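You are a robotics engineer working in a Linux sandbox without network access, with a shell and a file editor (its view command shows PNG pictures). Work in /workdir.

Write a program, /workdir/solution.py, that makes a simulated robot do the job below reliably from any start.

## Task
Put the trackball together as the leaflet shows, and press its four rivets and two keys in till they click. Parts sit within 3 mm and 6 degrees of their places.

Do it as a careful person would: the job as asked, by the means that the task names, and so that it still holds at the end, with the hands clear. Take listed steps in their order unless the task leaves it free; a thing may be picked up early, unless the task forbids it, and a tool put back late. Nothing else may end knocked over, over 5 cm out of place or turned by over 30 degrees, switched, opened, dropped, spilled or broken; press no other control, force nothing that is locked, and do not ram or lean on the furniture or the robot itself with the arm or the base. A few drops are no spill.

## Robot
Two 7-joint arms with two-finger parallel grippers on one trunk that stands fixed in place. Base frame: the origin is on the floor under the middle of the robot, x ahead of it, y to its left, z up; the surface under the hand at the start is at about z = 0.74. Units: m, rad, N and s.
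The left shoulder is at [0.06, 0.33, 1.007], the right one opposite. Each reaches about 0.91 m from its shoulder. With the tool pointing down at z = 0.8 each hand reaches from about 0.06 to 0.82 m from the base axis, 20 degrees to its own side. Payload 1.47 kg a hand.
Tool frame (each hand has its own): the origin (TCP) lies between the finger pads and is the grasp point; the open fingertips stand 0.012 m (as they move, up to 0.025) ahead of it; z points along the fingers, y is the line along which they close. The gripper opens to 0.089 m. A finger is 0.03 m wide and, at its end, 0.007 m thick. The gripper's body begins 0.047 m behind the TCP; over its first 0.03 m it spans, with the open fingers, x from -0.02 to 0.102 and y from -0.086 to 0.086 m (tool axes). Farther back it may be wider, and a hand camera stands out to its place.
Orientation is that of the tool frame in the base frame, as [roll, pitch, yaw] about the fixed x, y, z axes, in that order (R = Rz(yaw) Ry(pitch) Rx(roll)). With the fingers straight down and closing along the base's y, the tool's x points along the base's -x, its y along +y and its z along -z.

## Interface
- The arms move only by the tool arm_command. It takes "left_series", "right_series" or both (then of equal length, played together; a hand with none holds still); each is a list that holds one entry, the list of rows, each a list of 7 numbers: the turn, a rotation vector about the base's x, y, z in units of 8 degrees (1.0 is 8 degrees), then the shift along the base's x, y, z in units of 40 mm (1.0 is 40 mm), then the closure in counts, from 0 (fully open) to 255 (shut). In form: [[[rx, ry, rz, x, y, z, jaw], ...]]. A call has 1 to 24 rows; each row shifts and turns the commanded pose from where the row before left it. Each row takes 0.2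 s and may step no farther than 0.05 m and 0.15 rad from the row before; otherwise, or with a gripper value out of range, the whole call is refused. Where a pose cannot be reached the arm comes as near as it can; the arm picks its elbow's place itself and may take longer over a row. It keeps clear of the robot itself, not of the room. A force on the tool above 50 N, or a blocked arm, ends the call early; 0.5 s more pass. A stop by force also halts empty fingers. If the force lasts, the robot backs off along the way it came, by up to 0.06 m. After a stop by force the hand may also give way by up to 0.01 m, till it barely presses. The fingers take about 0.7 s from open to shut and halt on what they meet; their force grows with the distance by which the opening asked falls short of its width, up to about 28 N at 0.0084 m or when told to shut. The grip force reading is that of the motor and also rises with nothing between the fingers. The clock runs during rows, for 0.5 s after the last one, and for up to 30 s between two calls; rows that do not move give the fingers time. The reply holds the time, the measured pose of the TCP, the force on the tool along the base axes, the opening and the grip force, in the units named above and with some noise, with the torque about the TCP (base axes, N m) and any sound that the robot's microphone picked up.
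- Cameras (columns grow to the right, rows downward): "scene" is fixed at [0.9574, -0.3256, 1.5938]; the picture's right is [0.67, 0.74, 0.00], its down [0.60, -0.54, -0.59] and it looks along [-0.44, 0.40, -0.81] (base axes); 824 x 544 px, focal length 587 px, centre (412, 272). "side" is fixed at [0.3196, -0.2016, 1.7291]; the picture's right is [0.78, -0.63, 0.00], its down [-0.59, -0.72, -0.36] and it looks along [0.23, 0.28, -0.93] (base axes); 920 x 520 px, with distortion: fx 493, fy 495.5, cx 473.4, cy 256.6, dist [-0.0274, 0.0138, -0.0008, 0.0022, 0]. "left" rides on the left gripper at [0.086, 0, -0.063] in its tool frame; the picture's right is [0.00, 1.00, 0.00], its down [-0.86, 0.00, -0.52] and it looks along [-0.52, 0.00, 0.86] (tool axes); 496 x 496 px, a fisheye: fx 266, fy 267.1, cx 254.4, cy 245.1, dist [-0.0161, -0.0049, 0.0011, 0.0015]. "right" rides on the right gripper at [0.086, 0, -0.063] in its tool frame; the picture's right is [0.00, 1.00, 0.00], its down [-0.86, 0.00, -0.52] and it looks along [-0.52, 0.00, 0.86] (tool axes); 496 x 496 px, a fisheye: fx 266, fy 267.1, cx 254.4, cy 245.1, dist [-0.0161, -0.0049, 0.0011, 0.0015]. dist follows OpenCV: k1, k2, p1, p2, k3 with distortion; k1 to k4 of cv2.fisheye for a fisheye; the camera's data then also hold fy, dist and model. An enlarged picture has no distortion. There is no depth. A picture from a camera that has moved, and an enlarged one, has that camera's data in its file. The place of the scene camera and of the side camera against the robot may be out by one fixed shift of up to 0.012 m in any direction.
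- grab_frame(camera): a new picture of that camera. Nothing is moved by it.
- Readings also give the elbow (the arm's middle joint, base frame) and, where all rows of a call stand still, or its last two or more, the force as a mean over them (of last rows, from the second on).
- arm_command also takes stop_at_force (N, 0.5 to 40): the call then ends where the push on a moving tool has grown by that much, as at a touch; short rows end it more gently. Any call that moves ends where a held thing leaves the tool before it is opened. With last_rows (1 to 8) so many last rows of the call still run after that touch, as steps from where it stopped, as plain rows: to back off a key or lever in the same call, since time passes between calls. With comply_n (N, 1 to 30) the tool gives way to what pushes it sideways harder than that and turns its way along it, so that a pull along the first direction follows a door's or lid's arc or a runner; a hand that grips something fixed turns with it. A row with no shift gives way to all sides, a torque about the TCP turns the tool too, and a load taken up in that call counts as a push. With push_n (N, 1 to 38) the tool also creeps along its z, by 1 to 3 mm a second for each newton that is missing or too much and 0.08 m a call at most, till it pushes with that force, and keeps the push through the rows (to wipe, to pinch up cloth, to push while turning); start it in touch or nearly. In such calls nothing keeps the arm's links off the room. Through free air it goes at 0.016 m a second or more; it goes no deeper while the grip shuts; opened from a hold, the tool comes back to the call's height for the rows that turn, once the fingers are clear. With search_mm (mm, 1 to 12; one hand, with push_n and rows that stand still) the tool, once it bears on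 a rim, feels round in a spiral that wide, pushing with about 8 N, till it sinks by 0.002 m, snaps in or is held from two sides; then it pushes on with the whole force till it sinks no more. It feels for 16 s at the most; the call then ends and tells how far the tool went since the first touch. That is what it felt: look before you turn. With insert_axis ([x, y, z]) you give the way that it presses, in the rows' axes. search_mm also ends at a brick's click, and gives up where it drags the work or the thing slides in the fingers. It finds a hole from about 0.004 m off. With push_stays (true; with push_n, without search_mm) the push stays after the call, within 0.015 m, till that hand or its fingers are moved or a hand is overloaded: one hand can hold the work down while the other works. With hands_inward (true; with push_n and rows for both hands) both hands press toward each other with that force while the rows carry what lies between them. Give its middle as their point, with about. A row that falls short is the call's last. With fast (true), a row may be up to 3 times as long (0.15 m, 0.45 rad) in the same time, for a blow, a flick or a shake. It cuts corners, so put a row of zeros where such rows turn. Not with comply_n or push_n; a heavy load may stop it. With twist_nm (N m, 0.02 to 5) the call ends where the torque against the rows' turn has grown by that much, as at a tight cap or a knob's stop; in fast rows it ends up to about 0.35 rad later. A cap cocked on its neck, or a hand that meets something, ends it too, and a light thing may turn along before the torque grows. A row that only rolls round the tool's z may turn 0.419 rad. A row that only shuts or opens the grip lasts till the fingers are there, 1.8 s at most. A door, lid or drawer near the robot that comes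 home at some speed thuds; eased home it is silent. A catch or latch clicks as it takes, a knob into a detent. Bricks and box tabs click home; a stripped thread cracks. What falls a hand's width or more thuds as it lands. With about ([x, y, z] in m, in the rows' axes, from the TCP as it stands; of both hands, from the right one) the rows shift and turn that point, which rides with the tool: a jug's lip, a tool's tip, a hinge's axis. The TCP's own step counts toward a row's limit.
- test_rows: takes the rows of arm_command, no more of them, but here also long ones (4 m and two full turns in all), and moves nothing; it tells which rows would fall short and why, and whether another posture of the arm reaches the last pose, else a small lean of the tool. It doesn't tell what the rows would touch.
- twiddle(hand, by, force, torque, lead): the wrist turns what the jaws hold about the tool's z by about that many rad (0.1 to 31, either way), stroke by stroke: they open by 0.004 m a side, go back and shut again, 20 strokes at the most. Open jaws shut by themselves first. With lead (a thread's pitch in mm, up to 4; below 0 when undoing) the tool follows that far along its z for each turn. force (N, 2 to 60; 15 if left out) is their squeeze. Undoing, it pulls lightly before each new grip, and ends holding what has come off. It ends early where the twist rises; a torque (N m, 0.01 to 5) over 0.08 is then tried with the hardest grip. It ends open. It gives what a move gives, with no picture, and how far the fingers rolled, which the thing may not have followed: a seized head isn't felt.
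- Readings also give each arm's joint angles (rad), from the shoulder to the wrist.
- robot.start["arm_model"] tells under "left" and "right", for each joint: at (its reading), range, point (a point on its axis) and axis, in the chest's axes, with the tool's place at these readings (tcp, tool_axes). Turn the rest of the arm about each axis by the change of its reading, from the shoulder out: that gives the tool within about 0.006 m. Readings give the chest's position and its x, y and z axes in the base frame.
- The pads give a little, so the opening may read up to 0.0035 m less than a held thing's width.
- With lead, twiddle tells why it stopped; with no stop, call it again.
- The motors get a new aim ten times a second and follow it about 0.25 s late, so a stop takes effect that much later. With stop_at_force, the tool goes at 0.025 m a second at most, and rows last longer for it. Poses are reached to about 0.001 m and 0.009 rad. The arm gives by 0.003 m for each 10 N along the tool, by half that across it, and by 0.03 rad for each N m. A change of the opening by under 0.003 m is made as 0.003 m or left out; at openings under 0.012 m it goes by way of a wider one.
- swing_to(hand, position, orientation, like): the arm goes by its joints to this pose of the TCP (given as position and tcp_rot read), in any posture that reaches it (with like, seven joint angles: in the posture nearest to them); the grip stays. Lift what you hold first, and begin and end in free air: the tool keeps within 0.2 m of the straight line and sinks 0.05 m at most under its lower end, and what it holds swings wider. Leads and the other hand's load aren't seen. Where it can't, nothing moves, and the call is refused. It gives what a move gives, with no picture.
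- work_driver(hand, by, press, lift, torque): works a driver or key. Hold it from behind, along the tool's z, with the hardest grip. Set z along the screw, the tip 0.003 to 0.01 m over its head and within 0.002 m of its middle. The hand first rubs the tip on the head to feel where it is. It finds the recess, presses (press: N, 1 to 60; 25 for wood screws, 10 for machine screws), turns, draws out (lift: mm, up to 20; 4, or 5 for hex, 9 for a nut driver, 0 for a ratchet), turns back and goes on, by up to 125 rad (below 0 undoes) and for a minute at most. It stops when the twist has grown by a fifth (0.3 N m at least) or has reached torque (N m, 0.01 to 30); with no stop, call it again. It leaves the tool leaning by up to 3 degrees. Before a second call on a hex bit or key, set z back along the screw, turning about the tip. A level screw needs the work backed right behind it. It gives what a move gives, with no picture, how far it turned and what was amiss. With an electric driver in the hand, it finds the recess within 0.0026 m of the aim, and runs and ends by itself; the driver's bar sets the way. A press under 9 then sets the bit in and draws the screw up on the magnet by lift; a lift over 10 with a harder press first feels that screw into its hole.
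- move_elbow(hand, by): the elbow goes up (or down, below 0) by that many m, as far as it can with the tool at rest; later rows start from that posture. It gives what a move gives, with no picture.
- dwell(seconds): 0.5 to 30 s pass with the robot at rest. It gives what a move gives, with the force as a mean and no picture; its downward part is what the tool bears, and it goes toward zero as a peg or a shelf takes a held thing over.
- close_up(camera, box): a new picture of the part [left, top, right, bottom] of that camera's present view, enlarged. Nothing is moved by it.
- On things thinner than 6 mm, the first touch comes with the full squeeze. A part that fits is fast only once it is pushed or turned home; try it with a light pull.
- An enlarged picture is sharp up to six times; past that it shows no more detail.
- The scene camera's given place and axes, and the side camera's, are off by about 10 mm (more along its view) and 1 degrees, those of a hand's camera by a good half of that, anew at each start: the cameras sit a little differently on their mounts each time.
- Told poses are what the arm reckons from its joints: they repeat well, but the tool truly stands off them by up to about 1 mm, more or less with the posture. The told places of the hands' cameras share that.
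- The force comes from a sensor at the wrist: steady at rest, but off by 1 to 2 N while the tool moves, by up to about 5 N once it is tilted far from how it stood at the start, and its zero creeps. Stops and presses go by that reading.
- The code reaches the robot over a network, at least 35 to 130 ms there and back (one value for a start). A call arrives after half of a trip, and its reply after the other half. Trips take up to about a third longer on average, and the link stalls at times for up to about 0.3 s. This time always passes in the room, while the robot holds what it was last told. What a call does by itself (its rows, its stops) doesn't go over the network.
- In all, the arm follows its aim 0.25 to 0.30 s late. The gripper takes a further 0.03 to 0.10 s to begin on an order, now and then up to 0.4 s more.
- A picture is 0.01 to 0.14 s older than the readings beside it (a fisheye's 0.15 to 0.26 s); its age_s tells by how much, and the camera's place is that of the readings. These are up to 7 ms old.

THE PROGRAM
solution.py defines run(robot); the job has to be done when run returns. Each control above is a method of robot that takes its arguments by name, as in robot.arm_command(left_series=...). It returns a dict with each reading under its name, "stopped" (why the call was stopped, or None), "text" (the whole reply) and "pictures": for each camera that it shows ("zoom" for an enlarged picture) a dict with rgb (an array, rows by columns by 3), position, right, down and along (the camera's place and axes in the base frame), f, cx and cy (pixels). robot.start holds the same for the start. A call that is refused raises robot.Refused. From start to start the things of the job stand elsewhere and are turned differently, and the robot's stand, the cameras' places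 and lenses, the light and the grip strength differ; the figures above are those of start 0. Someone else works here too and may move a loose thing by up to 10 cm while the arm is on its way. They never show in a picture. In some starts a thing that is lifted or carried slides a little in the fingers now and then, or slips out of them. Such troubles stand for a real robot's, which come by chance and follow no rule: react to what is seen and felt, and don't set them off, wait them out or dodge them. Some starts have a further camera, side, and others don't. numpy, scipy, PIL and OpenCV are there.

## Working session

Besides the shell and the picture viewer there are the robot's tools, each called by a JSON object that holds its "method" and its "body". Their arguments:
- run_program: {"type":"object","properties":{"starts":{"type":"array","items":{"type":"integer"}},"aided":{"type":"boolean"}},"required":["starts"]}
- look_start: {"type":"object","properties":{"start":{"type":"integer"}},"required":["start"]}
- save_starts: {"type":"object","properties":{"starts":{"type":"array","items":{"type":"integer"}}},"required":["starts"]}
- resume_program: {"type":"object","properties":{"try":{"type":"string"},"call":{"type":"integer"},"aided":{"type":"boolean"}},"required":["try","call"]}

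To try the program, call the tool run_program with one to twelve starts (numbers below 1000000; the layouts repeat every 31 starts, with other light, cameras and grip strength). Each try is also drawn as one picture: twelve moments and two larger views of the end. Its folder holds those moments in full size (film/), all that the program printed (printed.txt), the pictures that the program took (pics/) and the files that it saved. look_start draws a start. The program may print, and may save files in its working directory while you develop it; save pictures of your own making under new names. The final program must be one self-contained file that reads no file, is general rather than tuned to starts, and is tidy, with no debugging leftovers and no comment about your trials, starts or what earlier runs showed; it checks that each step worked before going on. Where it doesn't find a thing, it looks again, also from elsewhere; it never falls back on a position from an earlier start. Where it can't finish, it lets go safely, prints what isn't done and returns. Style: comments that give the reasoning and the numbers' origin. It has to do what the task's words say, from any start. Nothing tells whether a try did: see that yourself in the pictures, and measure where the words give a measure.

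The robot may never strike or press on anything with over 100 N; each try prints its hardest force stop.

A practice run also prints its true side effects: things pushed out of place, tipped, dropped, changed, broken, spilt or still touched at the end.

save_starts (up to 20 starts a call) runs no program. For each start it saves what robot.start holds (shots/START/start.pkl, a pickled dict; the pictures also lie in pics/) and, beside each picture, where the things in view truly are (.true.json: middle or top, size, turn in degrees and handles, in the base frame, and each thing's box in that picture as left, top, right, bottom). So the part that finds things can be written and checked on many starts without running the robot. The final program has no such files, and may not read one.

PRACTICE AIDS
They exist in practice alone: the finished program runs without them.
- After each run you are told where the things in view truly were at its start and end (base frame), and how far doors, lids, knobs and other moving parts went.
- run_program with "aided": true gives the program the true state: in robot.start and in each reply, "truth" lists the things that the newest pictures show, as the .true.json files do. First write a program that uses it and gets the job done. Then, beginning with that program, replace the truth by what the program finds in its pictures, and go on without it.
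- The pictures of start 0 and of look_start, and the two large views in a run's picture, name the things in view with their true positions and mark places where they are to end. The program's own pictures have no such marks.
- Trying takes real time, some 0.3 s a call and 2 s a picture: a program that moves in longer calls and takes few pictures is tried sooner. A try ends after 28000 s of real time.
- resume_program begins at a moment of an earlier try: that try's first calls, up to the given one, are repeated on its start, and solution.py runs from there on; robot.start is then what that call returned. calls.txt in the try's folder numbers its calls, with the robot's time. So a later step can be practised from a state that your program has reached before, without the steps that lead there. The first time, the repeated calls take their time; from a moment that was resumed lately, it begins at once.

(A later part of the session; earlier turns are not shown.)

```bash
cd /workdir && cat src/n_job.py src/p_run.py src/f_hand.py
```

```text
# ----------------------------------------------------------------------------------------------
# The job: the leaflet's steps in their order, each checked, and tried again if it did not work.
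# ----------------------------------------------------------------------------------------------

TRIES = 12                                        # moves toward one step, before the job is given up
SNUG = 11.0                                       # a hold costs about this with half a millimetre of room
PRESSES_N = (22, 30, 38)                          # push fits take 6 to 30 N; the gentlest press comes first
# All rivets go in before the first is pressed, so that the cover can still shift to line up its holes.
TASKS = [(verb, step) for name in dict(STEPS) for verb in ("put in", "press")[:1 + (name in PUSH_FITS)]
         for step in range(len(STEPS)) if STEPS[step][0] == name]


def off_seat(part, seat):
    """How far the part is from its seat: sideways and upward (mm), and in degrees."""
    step = part.T[:3, 3] - seat[:3, 3]
    if len(part.kind.twins) <= 2:
        return norm(step[:2]), step[2], min(np.degrees(norm(gap_between(part.T @ twin, seat)[3:])) for twin in part.kind.twins)
    axis = 2 if part.solid is RIVET else 0
    return norm(step[:2]), step[2], angle((part.T @ part.kind.twins)[:, :3, axis], seat[:3, axis]).min()


def sits(part, seat):
    """Whether the part is in its seat by well under the 3 mm and 6 degrees that are allowed. The tilt of
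    a small part is not seen that well, but its height gives it away. The cover gets down only round
    the posts. A rivet or key that is yet to be pressed stands proud, and may lean in its hole."""
    aside, up, turned = off_seat(part, seat)
    if part.kind.name in PUSH_FITS:
        return aside < 2.5 and -2 < up < 5 and turned < 10
    return (abs(up) < 1.8 and aside < (8 if part.solid is COVER else 2.2)
            and turned < {BALL: 180, SWITCH: 8}.get(part.solid, 4.5))


def on_housing(thing):
    return np.abs(thing.middle[:2]).max() < 75


class Job(Assembly):
    def __init__(self, robot):
        super().__init__(robot)
        self.placed, self.pressed = {}, set()     # the parts that sit, by their steps; the steps pressed home
        self.heard = {}                           # by steps, the sounds since the part was put in
        self.last_pick, self.failed_grips = None, []
        self.focus = np.zeros(3)                  # where the work is, and so where to look if it goes wrong

    def left_to_do(self):
        return [(verb, step) for verb, step in TASKS if step not in (self.pressed if verb == "press" else self.placed)]

    def seat(self, step):
        """Rivets and keys go into the cover as it lies, within its play on the posts."""
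        name, seat = STEPS[step]
        return level((self.bearer() if name in PUSH_FITS else self.things[0]).T) @ seat

    def grips_for(self, name):
        """The kind's grips, those like one that has failed made dearer."""
        grips = copy.copy(grips_of(name))
        for failed in [T for kind, T in self.failed_grips if kind == name]:
            grips.cost = grips.cost + 3 * np.exp(-norm((grips.T - failed)[:, :3] * (1, 1, 1, 0.1), axis=(1, 2)))
        return grips

    def source(self, part, grips, slant=0):
        return lying_site(self.hands, Room(self.others(part), part.middle), grips, part, slant)

    def pick(self, part, hold):
        self.last_pick, self.focus = (part, hold), part.middle
        self.take(part, hold)

    def shift_part(self, part, holds):
        self.pick(part, holds[0])
        self.lay_down(holds[1])

    def place(self, step, tried):
        """One move toward the step: it puts a part in, or lays it down better, or clears another away."""
        name, seat = STEPS[step][0], self.seat(step)
        loose = [part for part in self.parts(name) if part.seat is None]
        for part in loose:
            if part.quality > SURE and sits(part, seat):
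                part.seat, self.placed[step] = seat, part
                return
        if self.clear_away(sorted((thing for thing in self.loose() if on_housing(thing) and thing not in loose),
                                  key=lambda thing: -thing.middle[2])):
            return
        if not loose:
            raise Trouble(f"no {name} is to be seen")
        grips, options = self.grips_for(name), []
        for part in loose:
            if not options or norm(part.middle[:2]) < 130 or norm(options[-1][0].middle[:2]) < 130:
                goal = seat_site(self.hands, Room(self.others(part), seat[:3, 3]), grips, part.kind, seat)
            options.append((part, self.source(part, grips), goal))
        # A hold that has hardly any room in the seat is used only if laying the part down anew does not help.
        for limit in [SNUG] * (tried < TRIES / 2) + [np.inf]:
            limited = [(part, source, goal.below(limit - grips.cost)) for part, source, goal in options]
            if self.put_directly(step, grips, limited) or self.turn_over(grips, limited):
                return
        if not self.turn_over(grips, ((part, self.source(part, grips, slant), goal)
                                      for slant in (1, -1) for part, _, goal in options)):
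            self.make_room(loose[0])

    def put_directly(self, step, grips, options):
        """Puts in the handiest of the parts, if there is a grip that serves both where it lies and in the seat."""
        plans = [(part, holds) for part, *sites in options for holds in [choose(grips, *sites)] if holds]
        if not plans:
            return False
        # A part that lies in the housing or on the cover is in the way of the others.
        part, (here, there) = min(plans, key=lambda plan: plan[1][0].cost + plan[1][1].cost - 20 * on_housing(plan[0]))
        self.pick(part, here)
        there.hand.sounds.clear()
        self.put_in(there, self.seat(step))
        part.seat, self.placed[step] = self.seat(step), part
        self.heard[step] = list(there.hand.sounds)
        self.audit(there.hand)
        return True

    def turn_over(self, grips, options):
        """Lays the first of the parts that allows it down so that it can then be taken for its seat."""
        for part, source, goal in options:
            holds = choose(grips, source) and plan_rest(self.hands, grips, part, self.others(part), source, goal)
            if holds:
                self.shift_part(part, holds)
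                return True
        return False

    def make_room(self, stuck):
        """Clears a neighbour away from a part that cannot be gripped; if there is none, the part was misjudged."""
        apart = {thing: norm(thing.middle - stuck.middle) - thing.kind.size for thing in self.loose() if thing is not stuck}
        if not self.clear_away(sorted((thing for thing in apart if apart[thing] < 90), key=apart.get)):
            self.focus = stuck.middle
            self.things.remove(stuck)
            raise Trouble(f"the {stuck.kind.name} cannot be gripped where it seems to lie")

    def clear_away(self, parts):
        """Lays the first of the parts that can be gripped down elsewhere, and tells whether there was one."""
        for part in parts:
            grips = self.grips_for(part.kind.name)
            holds = plan_rest(self.hands, grips, part, self.others(part), self.source(part, grips), None)
            if holds:
                self.shift_part(part, holds)
                return True
        return False

    def follow(self, views):
        """Finds the bearer anew and returns how it has moved: the board may slide, and the cover has play."""
        base, (housing, *board) = self.bearer(), self.things[:3]
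        before = level(base.T)
        base.T = fit(base.solid, base.T, views, (5, 4, 3) + FINE[:4], screens_of(self.others(base)))
        housing.T = level(housing.T)
        # The views of one hand alone are out by up to 1.6 mm, which is no reason to doubt the board's place.
        if norm(apply(housing.T, HOUSING.hull) - apply(board[0].T, HOUSING.hull), axis=1).max() > 3:
            for thing in board:
                thing.T = housing.T
        return level(base.T) @ inv(before)

    def confirm(self, step, views):
        """Whether the views show the step's part in its seat, rather than lying some other way there."""
        part, seat = self.placed[step], self.seat(step)
        screens = screens_of(self.others(part))
        part.T = fit(part.solid, part.T, views, (3,) + FINE[:5], screens, (part.T, firmness(2, 4)))
        part.quality = match(part.solid, part.T, views, screens)
        if part.quality < GOOD:
            quality, T = examine(part.kind, seat[:3, 3], views, self.others(part))
            if quality > part.quality + 0.05:
                part.quality, part.T = quality, part.kind.squared(T)
        return part.quality > SURE and sits(part, seat)

    def audit(self, hand):
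        """Looks at the housing from three sides, and checks that all that has been put in, as far as it
        shows, sits in its place. What does not counts as loose again, and so does the ball over it."""
        self.focus = np.zeros(3)
        views = self.views_round(hand, 30 * Z, 95, (135, 35, -75))
        moved, base = self.follow(views), self.bearer()
        for view in views:
            view.T = inv(self.register(view)) @ view.T
        borne = [step for step, part in self.placed.items() if (part.kind.name in PUSH_FITS) == (base.solid is COVER)]
        for step in borne:
            self.placed[step].T = moved @ self.placed[step].T
        # The cover is judged till the first rivet shows that it is on rightly.
        wrong = [step for step in borne or [max(self.placed)] if not self.confirm(step, views)]
        if wrong:
            names = ", ".join(STEPS[step][0] for step in wrong)
            for step in [step for step in self.placed if step in wrong or step > min(wrong) and STEPS[step][0] == "ball"]:
                self.placed.pop(step).seat = None
                self.pressed.discard(step)
            raise Trouble(f"not in its place: {names}")

    def press_home(self, step, tried):
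        part = self.placed[step]
        if tried:
            self.audit(self.hands[tried % 2])
        self.heard[step] = self.heard.get(step, []) + self.press(part, PRESSES_N[min(tried, len(PRESSES_N) - 1)])
        if not any(word in sound for sound in self.heard[step] for word in ("snap", "click")):
            raise Trouble(f"the {part.kind.name} did not click")
        self.pressed.add(step)

    def free_hands(self):
        """Puts what a hand still holds back where it was taken from, or failing that straight down."""
        for hand in [hand for hand in self.hands if hand.load]:
            self.things.remove(hand.load)
            hold = self.last_pick[1]
            with contextlib.suppress(Trouble):
                if hand.gap > 1.2 and norm(hand.tool[:3, 3] - hold.tool[:3, 3]) > 5:
                    self.lay_down(hold)
            self.focus = apply(hand.tool, 20 * Z)
            if hand.load:
                if hand.gap > 1.2:
                    hand.move(raised(hand.tool, TABLE_Z), speed=25, stop_at_force=TOUCH_N)
                self.let_go(hand, 20 * Z)

    def recover(self):
        if self.last_pick:
            self.failed_grips.append((self.last_pick[0].kind.name, self.last_pick[1].grip))
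        self.free_hands()
        self.look_round(self.focus)

    def assemble(self):
        """A part that cannot be put in ends the job; one that sits but gives no click does not hold up the rest."""
        tries, amiss = dict.fromkeys(TASKS, 0), False
        while True:
            tasks = [task for task in self.left_to_do() if task[0] != "press" or tries[task] <= len(PRESSES_N)]
            if not tasks or tries[tasks[0]] == TRIES:
                return
            verb, step = task = tasks[0]
            tries[task] += 1
            try:
                if amiss:
                    self.recover()
                amiss, self.last_pick = False, None
                if verb == "press":
                    self.press_home(step, tries[task] - 1)
                else:
                    self.place(step, tries[task] - 1)
                if len(tasks) == 1:
                    self.audit(self.hands[0])
            except Trouble as trouble:
                print(f"Step {step + 1}, {verb} the {STEPS[step][0]}: {trouble}.")
                amiss = True


def run(robot):
    job = Job(robot)
    while job.searches < 3:
        try:
            job.survey()
        except Trouble as trouble:
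            print(f"Looking over the table: {trouble}.")
            job.searches += 1
        else:
            job.assemble()
            break
    with contextlib.suppress(Trouble):
        job.free_hands()
    for hand in job.hands:
        with contextlib.suppress(Trouble):
            job.park(hand)
    left = [f"{verb} the {STEPS[step][0]} (step {step + 1})" for verb, step in job.left_to_do()]
    print(f"Not done: {'; '.join(left)}." if left else "The trackball is together, and its rivets and keys have clicked.")


# ----------------------------------------------------------------------------------------------
# A hand: its readings, moves and camera, all in the kit's frame.
# ----------------------------------------------------------------------------------------------

class Trouble(Exception):
    """A step that did not work."""


class Refusal(Trouble):
    """A call that the robot did not take; nothing has moved."""


# The opening (mm) that the fingers take at a closure, as measured with nothing between them.
CLOSURES = [255, 245, 235, 225, 215, 200, 175, 150, 100, 50, 0]
OPENINGS = [0.0, 3.9, 7.6, 10.9, 14.0, 19.0, 28.0, 36.7, 54.0, 72.0, 88.8]
CAMERA = np.array([86.0, 0.0, -63.0])


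def camera_pose(picture):
    axes = np.c_[picture["right"], picture["down"], picture["along"]]
    return pose(1000 * np.array(picture["position"]), Rotation.from_matrix(axes).as_matrix())


def viewpoint(eye, aim, heading, off=15):
    """The tool's pose that puts its camera at `eye`, on the side `heading` (degrees about z), and
    sees `aim` at `off` degrees from the tool's z. The fingers begin to hide things at about 43."""
    sight = unit(np.array(aim, float) - eye)
    y = unit(np.cross(sight, turn(Z, heading)[:3, 0]))
    R = np.c_[np.cross(y, sight), y, sight] @ turn(Y, off)[:3, :3]
    return pose(eye - R @ CAMERA, R)


class Hand:
    def __init__(self, robot, side, readings):
        self.robot, self.side, self.readings = robot, side, readings
        self.sign = 1 if side == "left" else -1
        self.arm = Arm(robot.start, side)
        self.base = np.eye(4)                     # the robot's base in the kit's frame, as this arm reckons it
        self.mount = np.eye(4)                    # the true camera in the frame of the told one
        self.gain = np.ones(3, np.float32)
        self.closure = 0
        self.load, self.grip, self.width = None, None, 0    # the part held, the tool in its frame, its width
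        self.neighbour = None                     # balls round the other arm when that is parked
        self.sounds = []                          # what was heard during this hand's calls
        self.lens = robot.start["pictures"][side]
        self.told_camera = inv(self.tool) @ camera_pose(self.lens)

    @property
    def tool(self):
        R = Rotation.from_euler("xyz", self.readings[self.side + "_tcp_rot"]).as_matrix()
        return self.base @ pose(1000 * np.array(self.readings[self.side + "_position"]), R)

    @property
    def held(self):
        """The pose of the part in the fingers."""
        return self.tool @ inv(self.grip)

    @property
    def joints(self):
        return np.array(self.readings[self.side + "_joint angles"])

    @property
    def gap(self):
        return 1000 * self.readings[self.side + "_finger_gap"]

    def call(self, control, **arguments):
        try:
            reply = getattr(self.robot, control)(**arguments)
        except self.robot.Refused as refusal:
            raise Refusal(f"the {self.side} hand's {control} was refused: {refusal}")
        self.readings.update({name: value for name, value in reply.items() if name != "pictures"})
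        self.sounds += [reply["heard"]] if reply.get("heard") else []
        return reply

    def postures(self, T):
        return self.arm.postures(inv(self.base) @ T, self.joints)

    def spare_reach(self, T):
        return self.arm.spare_reach(inv(self.base) @ T)

    def swing(self, posture, T=None, splits=4):
        """By the joints to the posture, and there to the pose T. A way that is refused, as a long one
        with a load often is, is gone in halves, and a short one by rows."""
        goal = self.arm.forward(posture[None])[0][0] if T is None else inv(self.base) @ T
        try:
            reply = self.call("swing_to", hand=self.side, position=(goal[:3, 3] / 1000).tolist(), like=posture.tolist(),
                              orientation=Rotation.from_matrix(goal[:3, :3]).as_euler("xyz").tolist())
        except Refusal:
            if splits:
                self.swing((self.joints + posture) / 2, None, splits - 1)
                return self.swing(posture, T, splits - 1)
            reply = self.move(self.base @ goal)
        if reply["stopped"] or norm((self.tool - self.base @ goal)[:3, 3]) > 20:
            raise Trouble(f"the {self.side} arm did not get there ({reply['stopped'] or 'it fell short'})")

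    def rows(self, path, speed):
        """Rows that lead from where the tool is through the poses of the path at `speed` mm/s."""
        rows, R = [], self.base[:3, :3].T
        for A, B in zip([self.tool] + path, path):
            step = gap_between(A, B)
            count = int(max(norm(step[:3]) / (0.2 * speed), norm(step[3:]) / 0.12)) + 1
            rows += [(np.r_[np.degrees(R @ step[3:]) / 8, R @ step[:3] / 40] / count).tolist() + [self.closure]] * count
        return rows

    def play(self, rows, **options):
        for k in range(0, len(rows), 24):
            reply = self.call("arm_command", **{self.side + "_series": [rows[k:k + 24]]}, **options)
            if reply["stopped"]:
                break
        return reply

    def move(self, *path, speed=120, **options):
        return self.play(self.rows(list(path), speed), **options)

    def set_opening(self, opening):
        self.closure = int(round(np.interp(opening, OPENINGS, CLOSURES)))
        return self.play([[0] * 6 + [self.closure]])

    def settle(self, seconds=0.5):
        """A picture is up to 0.26 s older than the pose told with it, so the arm must have come to rest."""
        self.call("dwell", seconds=seconds)

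    def enlarge(self, low, high):
        """A close-up of the part low..high of the image plane at distance 1. It spans its box's
        corners with the fisheye's bend taken out, so the box is inscribed in these corners."""
        corners = np.array([low, (low[0], high[1]), (high[0], low[1]), high])
        aside = norm(corners, axis=1, keepdims=True) + 1e-9
        bearing = np.arctan(aside)
        bent = bearing * (1 + np.polyval(np.r_[self.lens["dist"][::-1], 0], bearing ** 2))
        u = corners / aside * bent * self.lens["f"] + [self.lens["cx"], self.lens["cy"]]
        frame = np.r_[np.floor([u[:2, 0].max(), u[::2, 1].max()]), np.ceil([u[2:, 0].min(), u[1::2, 1].min()])]
        frame = np.clip(frame, 0, len(self.lens["rgb"])).astype(int).tolist()
        return self.call("close_up", camera=self.side, box=frame)["pictures"]["zoom"]

    def look(self, points, tile=2.0):
        """A view that takes in the points, pieced together from close-ups `tile` wide at most. One
        0.3 wide is enlarged six times, the most that is sharp."""
        local = apply(inv(self.tool @ self.told_camera @ self.mount), points)
        flat = np.clip(local[:, :2] / np.maximum(local[:, 2:], 1), -0.95, 0.95)
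        counts = np.ceil(np.ptp(flat, axis=0) / tile + 1e-6).astype(int)
        width = max((np.ptp(flat, axis=0) / counts).max(), 0.3)
        low = np.clip((flat.min(0) + flat.max(0) - counts * width) / 2, -1, 1 - counts * width)
        size = len(self.lens["rgb"])
        f, rgb = size / width, np.zeros((*(counts[::-1] * size), 3), np.float32)
        for cell in np.ndindex(*counts):
            piece = self.enlarge(low + width * (np.array(cell) - 0.02), low + width * (np.array(cell) + 1.02))
            scale = piece["f"] / f
            origin = np.array([piece["cx"], piece["cy"]]) - 0.5 + piece["f"] * low + scale / 2
            layer = cv2.warpAffine(np.dstack([piece["rgb"], np.ones((size, size))]).astype(np.float32),
                                   np.c_[scale * np.eye(2), origin], rgb.shape[1::-1], None,
                                   cv2.INTER_CUBIC | cv2.WARP_INVERSE_MAP)
            # Each close-up is exposed anew; where it overlaps the ones before, it is matched to them.
            inside = np.abs(layer[..., 3] - 1) < 0.01
            shared = inside & rgb.any(2)
            exposure = rgb[shared].mean() / layer[shared, :3].mean() if shared.any() else 1.0
            own = np.zeros_like(inside)
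            own[cell[1] * size:, cell[0] * size:][:size, :size] = True
            fill = inside & (own | ~shared)
            rgb[fill] = exposure * layer[fill, :3]
        rgb = np.clip(rgb + 0.5, 0, 255).astype(np.uint8)
        told = camera_pose(piece)
        view = View({"rgb": rgb, "f": f, "cx": -f * low[0], "cy": -f * low[1]}, self.base @ told @ self.mount,
                    self.gain, [(gripper(round(self.gap * 2) / 2), self.tool)])
        view.told = told
        return view
```

```bash
cd /workdir && cat src/h_plan.py; sleep 120; cat v/sim_a.txt v/t8_a.txt
```

```text
# ----------------------------------------------------------------------------------------------
# Planning: ways to grip each part, and which of them fit where it lies and where it is to go.
# ----------------------------------------------------------------------------------------------

# One finger's collision points, from the middle of its pad's tip edge: first the pad's corners.
FINGER = np.array([(x, y, z) for x in (-15, 15) for y in (0, 7) for z in (0, -PAD_LENGTH)]
                  + [(x, 13, z) for x in (-11, 11) for z in (-9, -PAD_LENGTH)]
                  + [(x, y, 0) for x in np.linspace(-15, 15, 16) for y in (0, 3.5, 7)]
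                  + [(x, y, z) for x in (-15, 15) for y in (0, 7) for z in np.arange(-2, -PAD_LENGTH, -2.5)]
                  + [(x, 7, -4.5) for x in np.linspace(-12, 12, 7)]
                  + [(x, 13, -9) for x in np.linspace(-11, 11, 9)]
                  + [(x, 13, z) for x in (-11, 0, 11) for z in np.arange(-13, -PAD_LENGTH, -4)]
                  + [(x, 0, z) for x in (-8, 0, 8) for z in (-6, -13, -21, -29)], np.float32)
CORNERS = 12
# Balls (x, y, z, r) round the gripper's body, the box on its one side, the camera and the wrist.
BODY = np.array([(4, y, z, 29) for y in (-30, 0, 30) for z in (-70, -100)]
                + [(0, y, -140, 43) for y in (-16, 16)] + [(0, 0, z, 52) for z in (-185, -235)]
                + [(-40, 0, z, 23) for z in (-85, -105)] + [(92, 0, -74, 30), (60, 0, -105, 26)], np.float32)
ARM_R, BERTH = 60.0, 20.0                         # a swinging arm keeps this berth from everything
PLAY = 4.5                                        # by how much the open jaws are wider than the part
BACK_OFF = 60.0                                   # from here the camera sees the part past the fingertips
LEAST_CLEARANCE = 0.25                            # a last resort: the hand is placed to about 0.5 mm
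CRUISE_Z = 150.0                                  # a swing may sink by 50, and a part hangs 35 under the tips


def finger_points(gaps, count=None):
    """Both fingers' points in the tool's frame, for each of the openings."""
    points = FINGER[:count] + np.stack([0 * gaps, gaps / 2, tip_of(gaps)], -1)[:, None].astype(np.float32)
    return np.concatenate([points, points * np.float32([1, -1, 1])], 1)


def body_balls(gaps):
    """The BODY and the links, which run from each finger's root to a knuckle 60 to 86 mm out."""
    root = np.stack([0 * gaps, gaps / 2 + 6, tip_of(gaps) - 44, 0 * gaps + 16], -1)[:, None]
    knuckle = np.stack([0 * gaps, 44 + 0.3 * gaps, 0 * gaps - 55, 0 * gaps + 20], -1)[:, None]
    links = root + np.array([0, 0.33, 0.67, 1])[:, None] * (knuckle - root)
    return np.concatenate([np.tile(BODY, (len(gaps), 1, 1)), links, links * (1, -1, 1, 1)], 1)


def distance_to(things, points, within):
    """The points' distances from the table, the wall and the things; exact where it is less than `within`."""
    result = np.minimum(points[..., 2] - TABLE_Z, points[..., 1] - WALL_Y)
    for thing in things:
        local = apply(inv(thing.T), points)
        near = ((local > thing.solid.hull.min(0) - within) & (local < thing.solid.hull.max(0) + within)).all(-1)
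        result[near] = np.minimum(result[near], thing.solid.distance(local[near]))
    return result


def arm_balls(hand, postures, gap):
    """For each of the postures, balls (x, y, z, r) in the base frame: six each along the arm's column, upper
    arm, elbow (whose motor stands out sideways) and forearm, then those round the hand and what it holds."""
    tools, joints, axes = hand.arm.forward(postures)
    shoulder, elbow, wrist, bulge = joints[:, [1]], joints[:, [3]], joints[:, [5]], ARM_R * axes[:, [3]]
    links = ((shoulder - 270 * Z, shoulder), (shoulder, elbow), (elbow - bulge, elbow + bulge), (elbow, wrist))
    balls = np.vstack([body_balls(np.array([gap]))[0], [(0, 0, 10, 25 + gap / 2)]])
    if hand.load:
        balls = np.vstack([balls, np.pad(apply(inv(hand.grip), hand.load.solid.hull), ((0, 0), (0, 1)))])
    places = np.hstack([a + np.linspace(0, 1, 6)[:, None] * (b - a) for a, b in links] + [apply(tools, balls[:, :3])])
    return np.dstack([places, np.tile(np.r_[np.full(24, ARM_R), balls[:, 3]], (len(postures), 1))])


def arm_room(hand, postures, things, gap):
    """For each of the postures, the room (mm) round the arm from its elbow on and beside the other,
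    parked arm; and the room round the hand with what it holds."""
    balls = arm_balls(hand, postures, gap)[:, 12:]
    places, radii = balls[..., :3], balls[..., 3]
    room = distance_to(things, apply(hand.base, places), 100) - radii
    beside = (norm(places[:, :, None] - hand.neighbour[:, :3], axis=3) - hand.neighbour[:, 3]).min(2) - radii
    return np.minimum(room[:, :12].min(1), beside.min(1)), room[:, 12:].min(1)


class Room:
    """The free space round a place, on a 1 mm grid. Whatever lies under a thing counts as filled, so
    a hand that has room can always go straight up."""
    AMPLE, HALF, TOP = 5, 100, 100

    def __init__(self, things, centre):
        self.things, self.low = things, np.r_[np.round(centre[:2]) - self.HALF, TABLE_Z - 2]
        shape = np.array([2 * self.HALF, 2 * self.HALF, self.TOP])
        field = np.tile(np.minimum(np.arange(self.TOP) - 2, self.AMPLE).astype(np.float32), (*shape[:2], 1))
        for thing in things:
            for (body, holes), hull in zip(thing.solid.bodies, thing.solid.hulls):
                corners = apply(thing.T, hull) - self.low
                first = np.maximum(corners.min(0) - self.AMPLE, 0).astype(int)
                last = np.minimum(corners.max(0) + self.AMPLE + 2, shape).astype(int)
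                for x in range(first[0], last[0] if (last > first).all() else 0, 16):
                    block = np.s_[x:min(x + 16, last[0]), first[1]:last[1], first[2]:last[2]]
                    local = apply(inv(thing.T), np.moveaxis(np.mgrid[block], 0, -1) + self.low)
                    distance = np.max([body.distance(local)] + [-hole.distance(local) for hole in holes], 0)
                    field[block] = np.minimum(field[block], distance)
        self.field = np.minimum.accumulate(field[..., ::-1], 2)[..., ::-1]

    def clearance(self, tools, gaps):
        """The least room (mm, AMPLE at most) round the hand at each of the tool poses. The quick
        tests come first, and weed out most poses."""
        result = np.full(len(tools), float(self.AMPLE))
        for test in ("corners", "body", "fingers"):
            left = np.nonzero(result > 0)[0]
            for some in np.split(left, range(500, len(left), 500)):
                if test == "body":
                    balls = body_balls(gaps[some])
                    room = distance_to(self.things, apply(tools[some], balls[..., :3]), 60) - balls[..., 3]
                else:
                    cells = apply(tools[some], finger_points(gaps[some], CORNERS if test == "corners" else None)) - self.low
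                    room = map_coordinates(self.field, np.moveaxis(cells, -1, 0), order=1, mode="nearest")
                result[some] = np.minimum(result[some], room.min(1))
        return result


class Grips:
    """Poses of the tool in a part's frame, the part's width between the pads, and how poor each hold is."""

    def __init__(self, entries):
        self.T, self.width, self.cost = (np.array(column) for column in zip(*entries))


def patch(x, z):
    """Points 1 mm apart over the ranges x and z of the plane midway between the pads."""
    return np.array([(a, 0, b) for a in np.linspace(*x, int(x[1] - x[0]) + 1) for b in np.linspace(*z, int(z[1] - z[0]) + 1)])


def pinch(solid, frame, width, contact, cost=0.0, pitches=range(0, 360, 15)):
    """Grips that close along the frame's y on the `contact` points, with the tool pitched about y
    and the pads set deeper or aside. A hold is better the farther inside the pads' edges the contact
    lies, and the wider it is spread against turning."""
    entries = []
    for pitch in pitches:
        x, _, z = apply(turn(Y, -pitch), contact).T
        for depth in [d for d in (3.5, 5, 7, 10, 14, 19) if d < np.ptp(z) + 8]:
            for aside in x[z < z.min() + depth].mean() + np.arange(-12, 13, 2):
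                inside = np.minimum(z.min() + depth - z, 15 - np.abs(x - aside))
                if inside.max() >= 2.9:
                    breadth = np.sqrt(x[inside > 0.5].var() + z[inside > 0.5].var())
                    entries.append((frame @ turn(Y, pitch) @ shift(aside, 0, z.min() + depth - tip_of(width)), width,
                                    cost + 8 / min(inside.max(), 9) + 4 / (min(breadth, 6) + 1)))
    # The fingers must meet the part on the contact alone, and pass it on their way in.
    tools, fits = np.array([entry[0] for entry in entries]), True
    for gap, back, least in [(width + 0.6, 0, 0.1)] + [(width + PLAY, back, 1.0) for back in (0, 7, 15)]:
        fits &= solid.distance(apply(tools @ shift(z=-back), finger_points(np.array([gap]))[0])).min(1) > least
    return [entry for entry, good in zip(entries, fits) if good]


def both_ways(entries):
    """Each grip also with the camera on the other side."""
    return entries + [(T @ turn(Z, 180), width, cost) for T, width, cost in entries]


def cover_grips():
    """The cover is too wide for the jaws. They take the bridge between the key holes, each pad with one
    corner in a hole, or else reach through the ball's hole and pinch from there to an outer wall."""
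    entries = []
    for pitch, depth in itertools.product(range(-50, 51, 10), (4.5, 6, 8)):
        slope = np.radians(max(abs(pitch), 1))
        # Where the top of the cover cuts the pad, measured level from the pad's lowest corner.
        short, long = depth * np.tan(slope), min(depth / np.tan(slope), 30 / np.cos(slope) - depth * np.tan(slope))
        half, side = (short + long) / 2, 1 if pitch >= 0 else -1
        dipped = shift(side * (long - short) / 2, 0, COVER_HEIGHT - depth) @ turn(Y, 180 + pitch) @ shift(15 * side)
        cost = 2 + 8 / depth
        if half < 9.6:
            entries.append((shift(-51) @ dipped @ shift(z=-tip_of(29.8)), 29.8, cost))
        for yaw, wall in ((0, 79), (90, 81), (180, 71), (270, 65)):
            rim = np.sqrt(27.5 ** 2 - half ** 2)
            entries.append((BALL_XY @ turn(Z, yaw) @ shift(y=(wall + rim) / 2) @ dipped @ shift(z=-tip_of(wall - rim)),
                            wall - rim, cost))
    return both_ways(entries)


@functools.cache
def grips_of(name):
    solid, across_x = KINDS[name].solid, turn(Z, 90)
    if name in ("encoder", "idler"):
        # A roller is best held by its ends: it cannot roll away, and the jaws centre it lengthwise.
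        end = 24.0 if name == "encoder" else 17.1
        disc = patch((-7, 7), (-7, 7))
        entries = both_ways(pinch(solid, shift((end - 17.1) / 2) @ across_x, end + 17.1, disc[norm(disc, axis=1) < 7.5], pitches=[180]))
        entries += pinch(solid, np.eye(4), 16, np.vstack([patch((-17, -12), (0, 0)), patch((12, 17), (0, 0))]), 4, range(120, 241, 15))
        if name == "encoder":
            # In a tight place there may be room only round its wheel: across that, or on the faces of its rim.
            entries += pinch(solid, np.eye(4), 26, patch((22, 24), (0, 0)), 6, range(105, 256, 15))
            entries += both_ways(pinch(solid, shift(23) @ across_x, 2, patch((-4, 4), (8.5, 12.5)), 7, [180]))
    elif name == "sensor":
        entries = both_ways(pinch(solid, across_x, 22, np.vstack([patch((0, 0), (-9, 16)), patch((-5, 5), (-16, -9))]))
                            + pinch(solid, shift(y=-2), 5.6, patch((-7, 7), (4.5, 14.5)), 1)
                            + pinch(solid, np.eye(4), 10, patch((-11, 11), (-16, -9)), 1))
    elif name == "switch":
        entries = (pinch(solid, np.eye(4), 12, patch((-10, 10), (-10, 6))) + pinch(solid, across_x, 20, patch((-6, 6), (-10, 6)))
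                   + both_ways(pinch(solid, shift(z=-2) @ turn(X, 90), 16, patch((4, 10), (-6, 6)), 3)))
    elif name == "key":
        entries = pinch(solid, np.eye(4), 28, patch((-18, 18), (3, 5))) + pinch(solid, across_x, 36, patch((-14, 14), (3, 5)))
    elif name == "rivet":
        # It is put in by its head; by its stem or its ends it can be got out of a tight place.
        # Where its head hides its stem from the camera, a swivel in the fingers cannot be seen.
        head = pinch(solid, np.eye(4), 14, patch((0, 0), (3.5, 11)), pitches=range(0, 360, 10))
        entries = ([(T, width, cost + 5 * (angle(apply(T, CAMERA), Z) < 30)) for T, width, cost in head]
                   + pinch(solid, np.eye(4), 5.9, patch((0, 0), (-8, 3)), 3, range(-90, 91, 15))
                   + both_ways(pinch(solid, turn(X, 90), 23, patch((0, 0), (0, 0)), 3, [270])))
    elif name == "ball":
        entries = pinch(solid, np.eye(4), 2 * BALL_R, patch((0, 0), (0, 0)), pitches=[180])
    else:
        entries = cover_grips()
    return Grips(entries)


def raised(T, height=CRUISE_Z):
    """The tool's pose moved straight up or down till its fingertips are at the height."""
    return shift(z=height - apply(T, 25 * Z)[2]) @ T


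class Site:
    """A part's possible poses at one place, and the cost [hand, grip, pose] of holding it so:
    for little room, a leaning tool and a stretched arm; infinite where it cannot be done."""

    def __init__(self, hands, room, grips, poses, taking, extra=0.0):
        self.hands, self.room, self.poses, self.taking, self.postures = hands, room, poses, taking, {}
        self.tools = poses[None].astype(np.float32) @ grips.T[:, None].astype(np.float32)
        lean = angle(self.tools[..., :3, 2], -Z)
        spare = np.array([hand.spare_reach(self.tools) for hand in hands])
        wanted = (lean < 68) & (spare.max(0) > 8)
        if not taking:
            # The open jaws leave straight up, so they have to stand level.
            wanted &= np.abs(self.tools[..., 2, 1]) < 0.2
        tools, width = self.tools[wanted], np.broadcast_to(grips.width[:, None], wanted.shape)[wanted]
        least = room.clearance(tools, width)
        for back in (0, 12, 30, BACK_OFF) if taking else (0,):
            free = least > LEAST_CLEARANCE
            least[free] = np.minimum(least[free], room.clearance(tools[free] @ shift(z=-back), width[free] + PLAY))
        clearance = np.zeros(wanted.shape)
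        clearance[wanted] = least
        self.cost = np.where((clearance > LEAST_CLEARANCE) & (spare > 8),
                             extra + 3 / np.maximum(clearance, 0.1) + (lean / 40) ** 2 + 25 / np.maximum(spare, 1), np.inf)

    def only(self, k):
        """The site with its k-th pose alone."""
        site = copy.copy(self)
        site.poses, site.tools, site.cost, site.postures = self.poses[k:k + 1], self.tools[:, k:k + 1], self.cost[..., k:k + 1], {}
        return site

    def below(self, limits):
        """The site without the holds that cost more than their grips' limits."""
        site = copy.copy(self)
        site.cost = np.where(self.cost < limits[:, None], self.cost, np.inf)
        return site

    def confirm(self, h, g, k):
        """Whether the arm has a posture for this; if not, all holds with the same turn are struck out."""
        hand, tool = self.hands[h], self.tools[g, k].astype(float)
        if (h, g, k) not in self.postures:
            self.postures[h, g, k] = descent(hand, tool, BACK_OFF * self.taking, self.room.things)
        if self.postures[h, g, k] is None:
            self.cost[h][np.abs(self.tools - self.tools[g, k])[..., :3, :3].max((2, 3)) < 0.05] = np.inf
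        return self.postures[h, g, k] is not None


def descent(hand, tool, back, things):
    """The arm's posture at cruising height from which it can come straight down, and then by `back`
    along the tool, to this pose, with its joints well off their stops and the arm in the free."""
    path = inv(hand.base) @ np.array([tool, tool @ shift(z=-back), raised(tool @ shift(z=-back))])
    for posture in hand.postures(tool)[:2]:
        q, reached = hand.arm.solve(path, np.tile(posture, (3, 1)), 25)
        arm, body = arm_room(hand, q, things, 60.0)
        off_stops = np.minimum(q - hand.arm.limits[:, 0], hand.arm.limits[:, 1] - q).min()
        if reached.all() and off_stops > 0.12 and np.ptp(q, axis=0).max() < 0.9 and min(*arm, body[2]) > BERTH:
            return q[2]
    return None


class Hold:
    """One choice out of a Site."""

    def __init__(self, site, grips, h, g, k):
        self.hand, self.pose, self.posture = site.hands[h], site.poses[k], site.postures[h, g, k]
        self.grip, self.width, self.room = grips.T[g], grips.width[g], site.room
        self.tool, self.cost = site.tools[g, k].astype(float), site.cost[h, g, k] + grips.cost[g] / 2


def choose(grips, *sites):
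    """The cheapest hand and grip that serve at all the sites, as one Hold for each; or None."""
    while True:
        total = grips.cost + sum(site.cost.min(2) for site in sites)
        h, g = np.unravel_index(total.argmin(), total.shape)
        if np.isinf(total[h, g]):
            return None
        picks = [site.cost[h, g].argmin() for site in sites]
        if all(site.confirm(h, g, k) for site, k in zip(sites, picks)):
            return [Hold(site, grips, h, g, k) for site, k in zip(sites, picks)]


def lying_site(hands, room, grips, part, slant=0):
    """With a slant of 1 or -1 the jaws come down askew by up to 12 degrees, which gains 50 mm of reach,
    and the part turns into line as they shut."""
    askew = copy.copy(grips)
    askew.T = np.array([T @ shift(z=tip_of(width) - 3) @ turn(X, slant * min(12, 230 / width)) @ shift(z=3 - tip_of(width))
                        for T, width in zip(grips.T, grips.width)])
    touching = part.solid.distance(apply(askew.T, finger_points(grips.width + PLAY))).min(1) < 0.6 * abs(slant)
    return Site(hands, room, askew, part.T @ part.kind.twins, True, np.where(touching, np.inf, 0)[:, None])


def seat_site(hands, room, grips, kind, seat):
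    poses = np.vstack([shift(z=drop) @ seat @ kind.twins for drop in kind.drops])
    return Site(hands, room, grips, poses, False, 0.3 * np.repeat(kind.drops, len(kind.twins)))


# What points up when a part is laid down to be taken for its seat: its top, unless told here. An encoder
# leans by 7 degrees on its wheel. A rivet rests on its head's rim and its tip, which lifts the head by 17.
READY = {"rivet": (1, 0, 0.31), "encoder": (0.12, 0, 1)}
# Other stable ways to lie, for a part that cannot be turned so far in one go. A key leans on its flange.
BETWEEN = {"rivet": [X], "key": [(1, 0, 0.27), (0, 1, 0.27)], "switch": [X, Y], "sensor": [Y]}


def free_spots(part, others):
    """A few places on the board with room round them, at its near edge and on the part's side if may be."""
    spots = np.array([(x, y, 0) for x in range(-145, 100, 15) for y in range(-285, 290, 15)], float)
    room = distance_to([thing for thing in others if thing.solid is not BOARD], spots + 90 * Z, 200)
    for thing in others:
        if thing.solid is not BOARD:
            room = np.minimum(room, thing.solid.distance(apply(inv(thing.T), spots + 5 * Z)))
    merit = np.minimum(room - part.kind.size, 50) - 0.06 * norm(spots - (-130, 0.6 * part.middle[1], 0), axis=1)
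    merit[BOARD.distance(spots + np.sign(spots) * 0.6 * part.kind.size) > 0] = -np.inf
    for _ in range(4):
        spot = spots[merit.argmax()]
        merit[norm(spots - spot, axis=1) < 70] = -np.inf
        yield spot


def plan_rest(hands, grips, part, others, source, goal):
    """Holds for laying the part down so that it can then be taken for the goal, or failing that, so that it
    can then be laid down that way. Without a goal, for laying it anywhere else."""
    kind = part.kind
    for spot in free_spots(part, others):
        if goal is None and norm((spot - part.middle)[:2]) < 60:
            continue
        room, target = Room(others, spot), goal
        for ups in ([READY.get(kind.name, Z)], [part.T[2, :3]] + BETWEEN.get(kind.name, [])):
            poses = np.array([pose(spot) @ turn(Z, yaw) @ kind.lying(up) for up in ups for yaw in range(0, 360, 15)])
            poses = poses[distance_to(others, apply(shift(z=6) @ poses, part.solid.face[::5, :3]), 10).min(1) > 4]
            if not len(poses):
                break
            rest = Site(hands, room, grips, poses, True)
            first, second = ((grips.cost[:, None] + site.cost.min(2)[..., None] + rest.cost).min((0, 1))
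                             for site in (source, target or source))
            for k in [k for k in np.argsort(first + second)[:8] if np.isfinite(first + second)[k]]:
                holds = choose(grips, source, rest.only(k))
                if holds and (target is None or choose(grips, rest.only(k), target)):
                    return holds
            if target:
                rest.cost, target = rest.cost + second, rest
    return None
3  ball(1s) 0.81 cover(3s) 0.87 switch(2s) 0.77 0.74 encoder(4s) 0.77 0.70 sensor(4s) 0.77 0.75 rivet(3s) 0.79 0.78 0.73 0.72 idler(2s) 0.72 key(9s) 0.65 0.60
14  ball(1s) 0.76 cover(3s) 0.82 switch(2s) 0.85 0.70 encoder(2s) 0.74 0.72 sensor(5s) 0.74 0.73 rivet(3s) 0.80 0.76 0.75 0.72 idler(6s) 0.62 key(6s) 0.69 0.67
```

```bash
cd /workdir && cat dev.py | head -120; cat v/sim_a.txt; ps aux | grep sim2 | head -3
```

```text
# development helpers, appended to the sources
import pickle,time
np.set_printoptions(precision=2,suppress=True,linewidth=170)
def pack(v): return dict(rgb=v.rgb,T=v.T,told=v.told,f=v.f,cx=v.middle[0]+.5,cy=v.middle[1]+.5,gain=v.gain,screens=[(2*abs(s.prisms[1].T[1,3])-7,T) for s,T in v.screens[:1]])
def unpack(d):
    v=View(d,d['T'],d['gain'],[(gripper(round(g*2)/2),T) for g,T in d['screens']]); v.told=d['told']; return v
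def overlay(v,items,size=None,crop=None):
    im=(255*(v.rgb/255.)**.75).astype('u1'); k=1; o=np.zeros(2)
    if crop is not None:
        u=v.project(crop[0]); r=crop[1]*v.f/norm(crop[0]-v.eye); k=size/(2*r); o=u-r
        im=cv2.warpAffine(im,np.array([[k,0,-o[0]*k],[0,k,-o[1]*k]]),(size,size),flags=cv2.INTER_CUBIC)
    elif size: k=size/im.shape[1]; o=np.full(2,-.5+.5/k); im=cv2.resize(im,None,fx=k,fy=k,interpolation=cv2.INTER_AREA)
    for j,(s,T) in enumerate(items):
        P=apply(T,s.outline(apply(inv(T),v.eye))[0])
        for u in (v.project(P)-o)*k:
            if abs(u).max()<5000: cv2.circle(im,tuple(np.round(u*16).astype(int)),11,[(255,0,255),(0,255,255),(255,60,0)][j%3],-1,cv2.LINE_AA,4)
    return im
def sheet(ims,out,cols):
    ims=list(ims)
    while len(ims)%cols: ims.append(ims[0]*0)
    cv2.imwrite(out,np.vstack([np.hstack(ims[i:i+cols]) for i in range(0,len(ims),cols)])[...,::-1])
def resumed(robot,run):
    D=pickle.load(open(f'/workdir/runs/{run}/log.pkl','rb')); now=dict(robot.start)
    class Rb:
        start=D['start']
        def __getattr__(s,k): return getattr(robot,k)
    c=Job(Rb()); c.hands[0].readings.update({k:v for k,v in now.items() if k!='pictures'})
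    for h,(b,m) in zip(c.hands,D['cal']): h.base,h.mount=b,m
    c.views=[unpack(d) for d in D['views']]
    for v in c.views: balance(v)
    c.things=[Thing(solid,np.eye(4)) for solid in (HOUSING,BOARD,FIXTURES)]+find_tray(c.views)+find_leaflet(c.views)
    c.hands[0].gain,c.hands[1].gain=c.views[0].gain,c.views[-1].gain
    return c

IMS=[]
def jpack(v):
    d=pack(v); d['rgb']=cv2.imencode('.jpg',v.rgb,[1,97,cv2.IMWRITE_JPEG_SAMPLING_FACTOR,cv2.IMWRITE_JPEG_SAMPLING_FACTOR_444])[1]; return d
def junpack(d):
    d=dict(d); d['rgb']=cv2.imdecode(d['rgb'],1); return unpack(d)
def state_of(c):
    return dict(things=[(t.kind.name if t.kind else SOLIDS.index(t.solid),t.T,t.quality,t.seat) for t in c.things],done={k:c.things.index(t) for k,t in c.placed.items()},
        hands=[(h.base,h.mount,h.gain,h.closure,h in c.parked) for h in c.hands],failed=list(c.failed_grips),pressed=set(c.pressed),heard=dict(c.heard),
        loads=[(c.things.index(h.load) if h.load in c.things else None,h.grip,h.width) for h in c.hands],readings=dict(c.hands[0].readings,arm_model=None,pictures=None,text=None))
def record(tag,c,**d):
    with open('rec.pkl','ab') as f: pickle.dump(dict(tag=tag,call=CALLS[0],state=state_of(c),**d),f)
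def trace():
    """wraps the sources with prints, pictures and records"""
    import resource,builtins
    LOG=open('log.txt','w')
    def log(*a): builtins.print(*a,file=LOG,flush=True)
    def tee(*a): log(*a); builtins.print(*[str(x)[:110] for x in a])
    globals()['print']=tee
    DAB=[]
    play,look=Hand.play,Hand.look
    def r1(a): return np.round(a,1).tolist()
    def play2(h,rows,**o):
        r=play(h,rows,**o)
        if FEEL: DAB.append((o.get('stop_at_force',0),bool(r['stopped']),h.tool[:3,3]-FEEL[0][:3,3],np.array(rows)[:,3:6].sum(0)*40,r[h.side+'_ft_force']))
        elif r['stopped']:
            st=(r['stopped'] or '').split('): ')[-1]; st='FORCE' if 'changed by as much' in st else st[:70]
            log(f"    [{CALLS[0]}]",'search' if 'search_mm' in o else o.get('stop_at_force',''),st,'tip',r1(apply(h.tool,tip_of(h.gap)*Z)),'gap',round(h.gap,1))
        return r
    Hand.play=play2
    def wrap(name,after,before=None):
        f=getattr(Job,name)
        def g(c,*a,**k):
            pre=before(c,*a) if before else None
            try: r=f(c,*a,**k)
            except Trouble as e: r=e
            after(c,r,pre,*a)
            if isinstance(r,Trouble): raise r
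            return r
        setattr(Job,name,g)
    def shot(v,items):
        im=overlay(v,items,300); im=cv2.copyMakeBorder(im[:300],0,max(300-len(im),0),0,0,0); n=N[0]; N[0]+=1
        cv2.putText(im,str(n),(3,18),0,.6,(0,255,0),2)
        if n%20==0: IMS.clear()
        IMS.append(im); sheet(IMS,f'steps{n//20}.jpg',5); return n
    N=[0]; LAST=[]; FEEL=[]
    def look2(h,*a):
        h.last=look(h,*a); LAST.append(h.last); del LAST[:-4]; return h.last
    Hand.look=look2
    def grip_after(c,r,pre,h,v):
        record('grip',c,view=jpack(v),side=h.side,pre=pre)
        log('  held',r1(gap_between(inv(pre),inv(h.grip))*[1,1,1,57,57,57]),round(match(h.load.solid,h.held,[v],()),2),'pic',shot(v,[(h.load.solid,h.held)]))
    wrap('measure_grip',grip_after,lambda c,h,v:h.grip.copy())
    def took(c,r,pre,part,hold):
        h=hold.hand; T=fit(part.solid,part.T,[h.last],FINE[:5],screens_of(c.others(part)),(part.T,firmness((0.6,0.6,0.12),1.5)))
        record('take',c,view=jpack(h.last),side=h.side,part=(part.kind.name,part.T),tool=hold.tool)
        log('  took',part.kind.name,r1(part.middle),h.side,round(hold.width,1),'gap',round(h.gap,1),'lean',round(angle(hold.tool[:3,2],-Z)),'cost',round(hold.cost,1),'match',round(match(part.solid,T,[h.last],screens_of(c.others(part))),2),'of',round(part.quality,2),'off',r1(T[:3,3]-part.T[:3,3]),'pic',shot(h.last,[(part.solid,T)]),r or '')
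    wrap('take',took)
    def audited(c,r,pre,h):
        record('audit',c,views=[jpack(v) for v in LAST[-3:]],pre=pre[1]); cov=8 in pre[0]
        log('  audit',' '.join(f"{k}:{p.quality:.2f}/{o[0]:.1f},{o[1]:.1f},{o[2]:.0f}" for k,p in pre[0].items() if not(cov and k<8) for o in [off_seat(p,level(pre[2].T if k>8 else c.things[0].T)@STEPS[k][1])]),'base',r1(gap_between(np.eye(4),pre[2].T)[[0,1,5]]*[1,1,57]),'pic',shot(LAST[-2],[(p.solid,p.T) for k,p in pre[0].items() if not(cov and k<8)]))
    reg=Job.register
    def register(c,v,screens=()):
        M=reg(c,v,screens)
        if len(screens): log('  register',r1(gap_between(c.bearer().T,M@c.bearer().T)[[0,1,2,5]]*[1,1,1,57]))
        return M
    Job.register=register
    wrap('audit',audited,lambda c,h:(dict(c.placed),state_of(c),c.bearer()))
    def announce(c,step,*a):
        log('==',step,STEPS[step][0],*a,'t',round(c.hands[0].readings['time_s']),'call',CALLS[0],'cpu',round(time.process_time()),'MB',resource.getrusage(0).ru_maxrss//1024); record('step',c,step=step)
    wrap('place',lambda *a:0,announce); wrap('press_home',lambda *a:0,announce)
    call0=Hand.call
    def call(h,*a,**k):
        try: r=call0(h,*a,**k)
        except Refusal as e: log('    REFUSED',str(e)[:200]); raise
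        finally: CALLS[0]+=1
        for l in (r.get('text') or '').split('\n'):
            if 'leant' in l or 'struck' in l or 'bump' in l: log(f'    [{CALLS[0]}] CONTACT',l)
        if r.get('heard'): log(f'    [{CALLS[0]}] HEARD',r['heard'],'tip',r1(apply(h.tool,tip_of(h.gap)*Z)))
        return r
    Hand.call=call
    def felt(c,r,pre,h,home,drop,sight):
        FEEL.clear(); a=unit(sight*(1,1,0)); M=np.array([a,np.cross(Z,a),Z])
        record('feel',c,side=h.side,kind=pre[0],home=home,drop=drop,sight=sight,dabs=list(DAB),ok=r is True,grip=pre[1])
        show=[f"{'!' if f>10 else ''}{'%.1f,%.1f,%.1f'%tuple(M@p)}{'' if s else '~'}" for f,s,p,_,_ in DAB[1:]]
        log('  feel',r,len(show),'drop',round(drop,1),'lean',round(angle(home[:3,2],-Z)),'|',' '.join(show if len(show)<9 else show[:4]+['..']+show[-4:]))
    wrap('feel_in',felt,lambda c,h,home,*a:(FEEL.append(home),DAB.clear(),(h.load.kind.name,h.grip.copy()))[2])
agent     7806  0.0  0.0   7696  3240 ?        S    04:00   0:00 timeout 500 python3 sim2.py 0 14 18
agent     7869  0.0  0.0   4320  2672 ?        S    04:03   0:00 grep sim2
```

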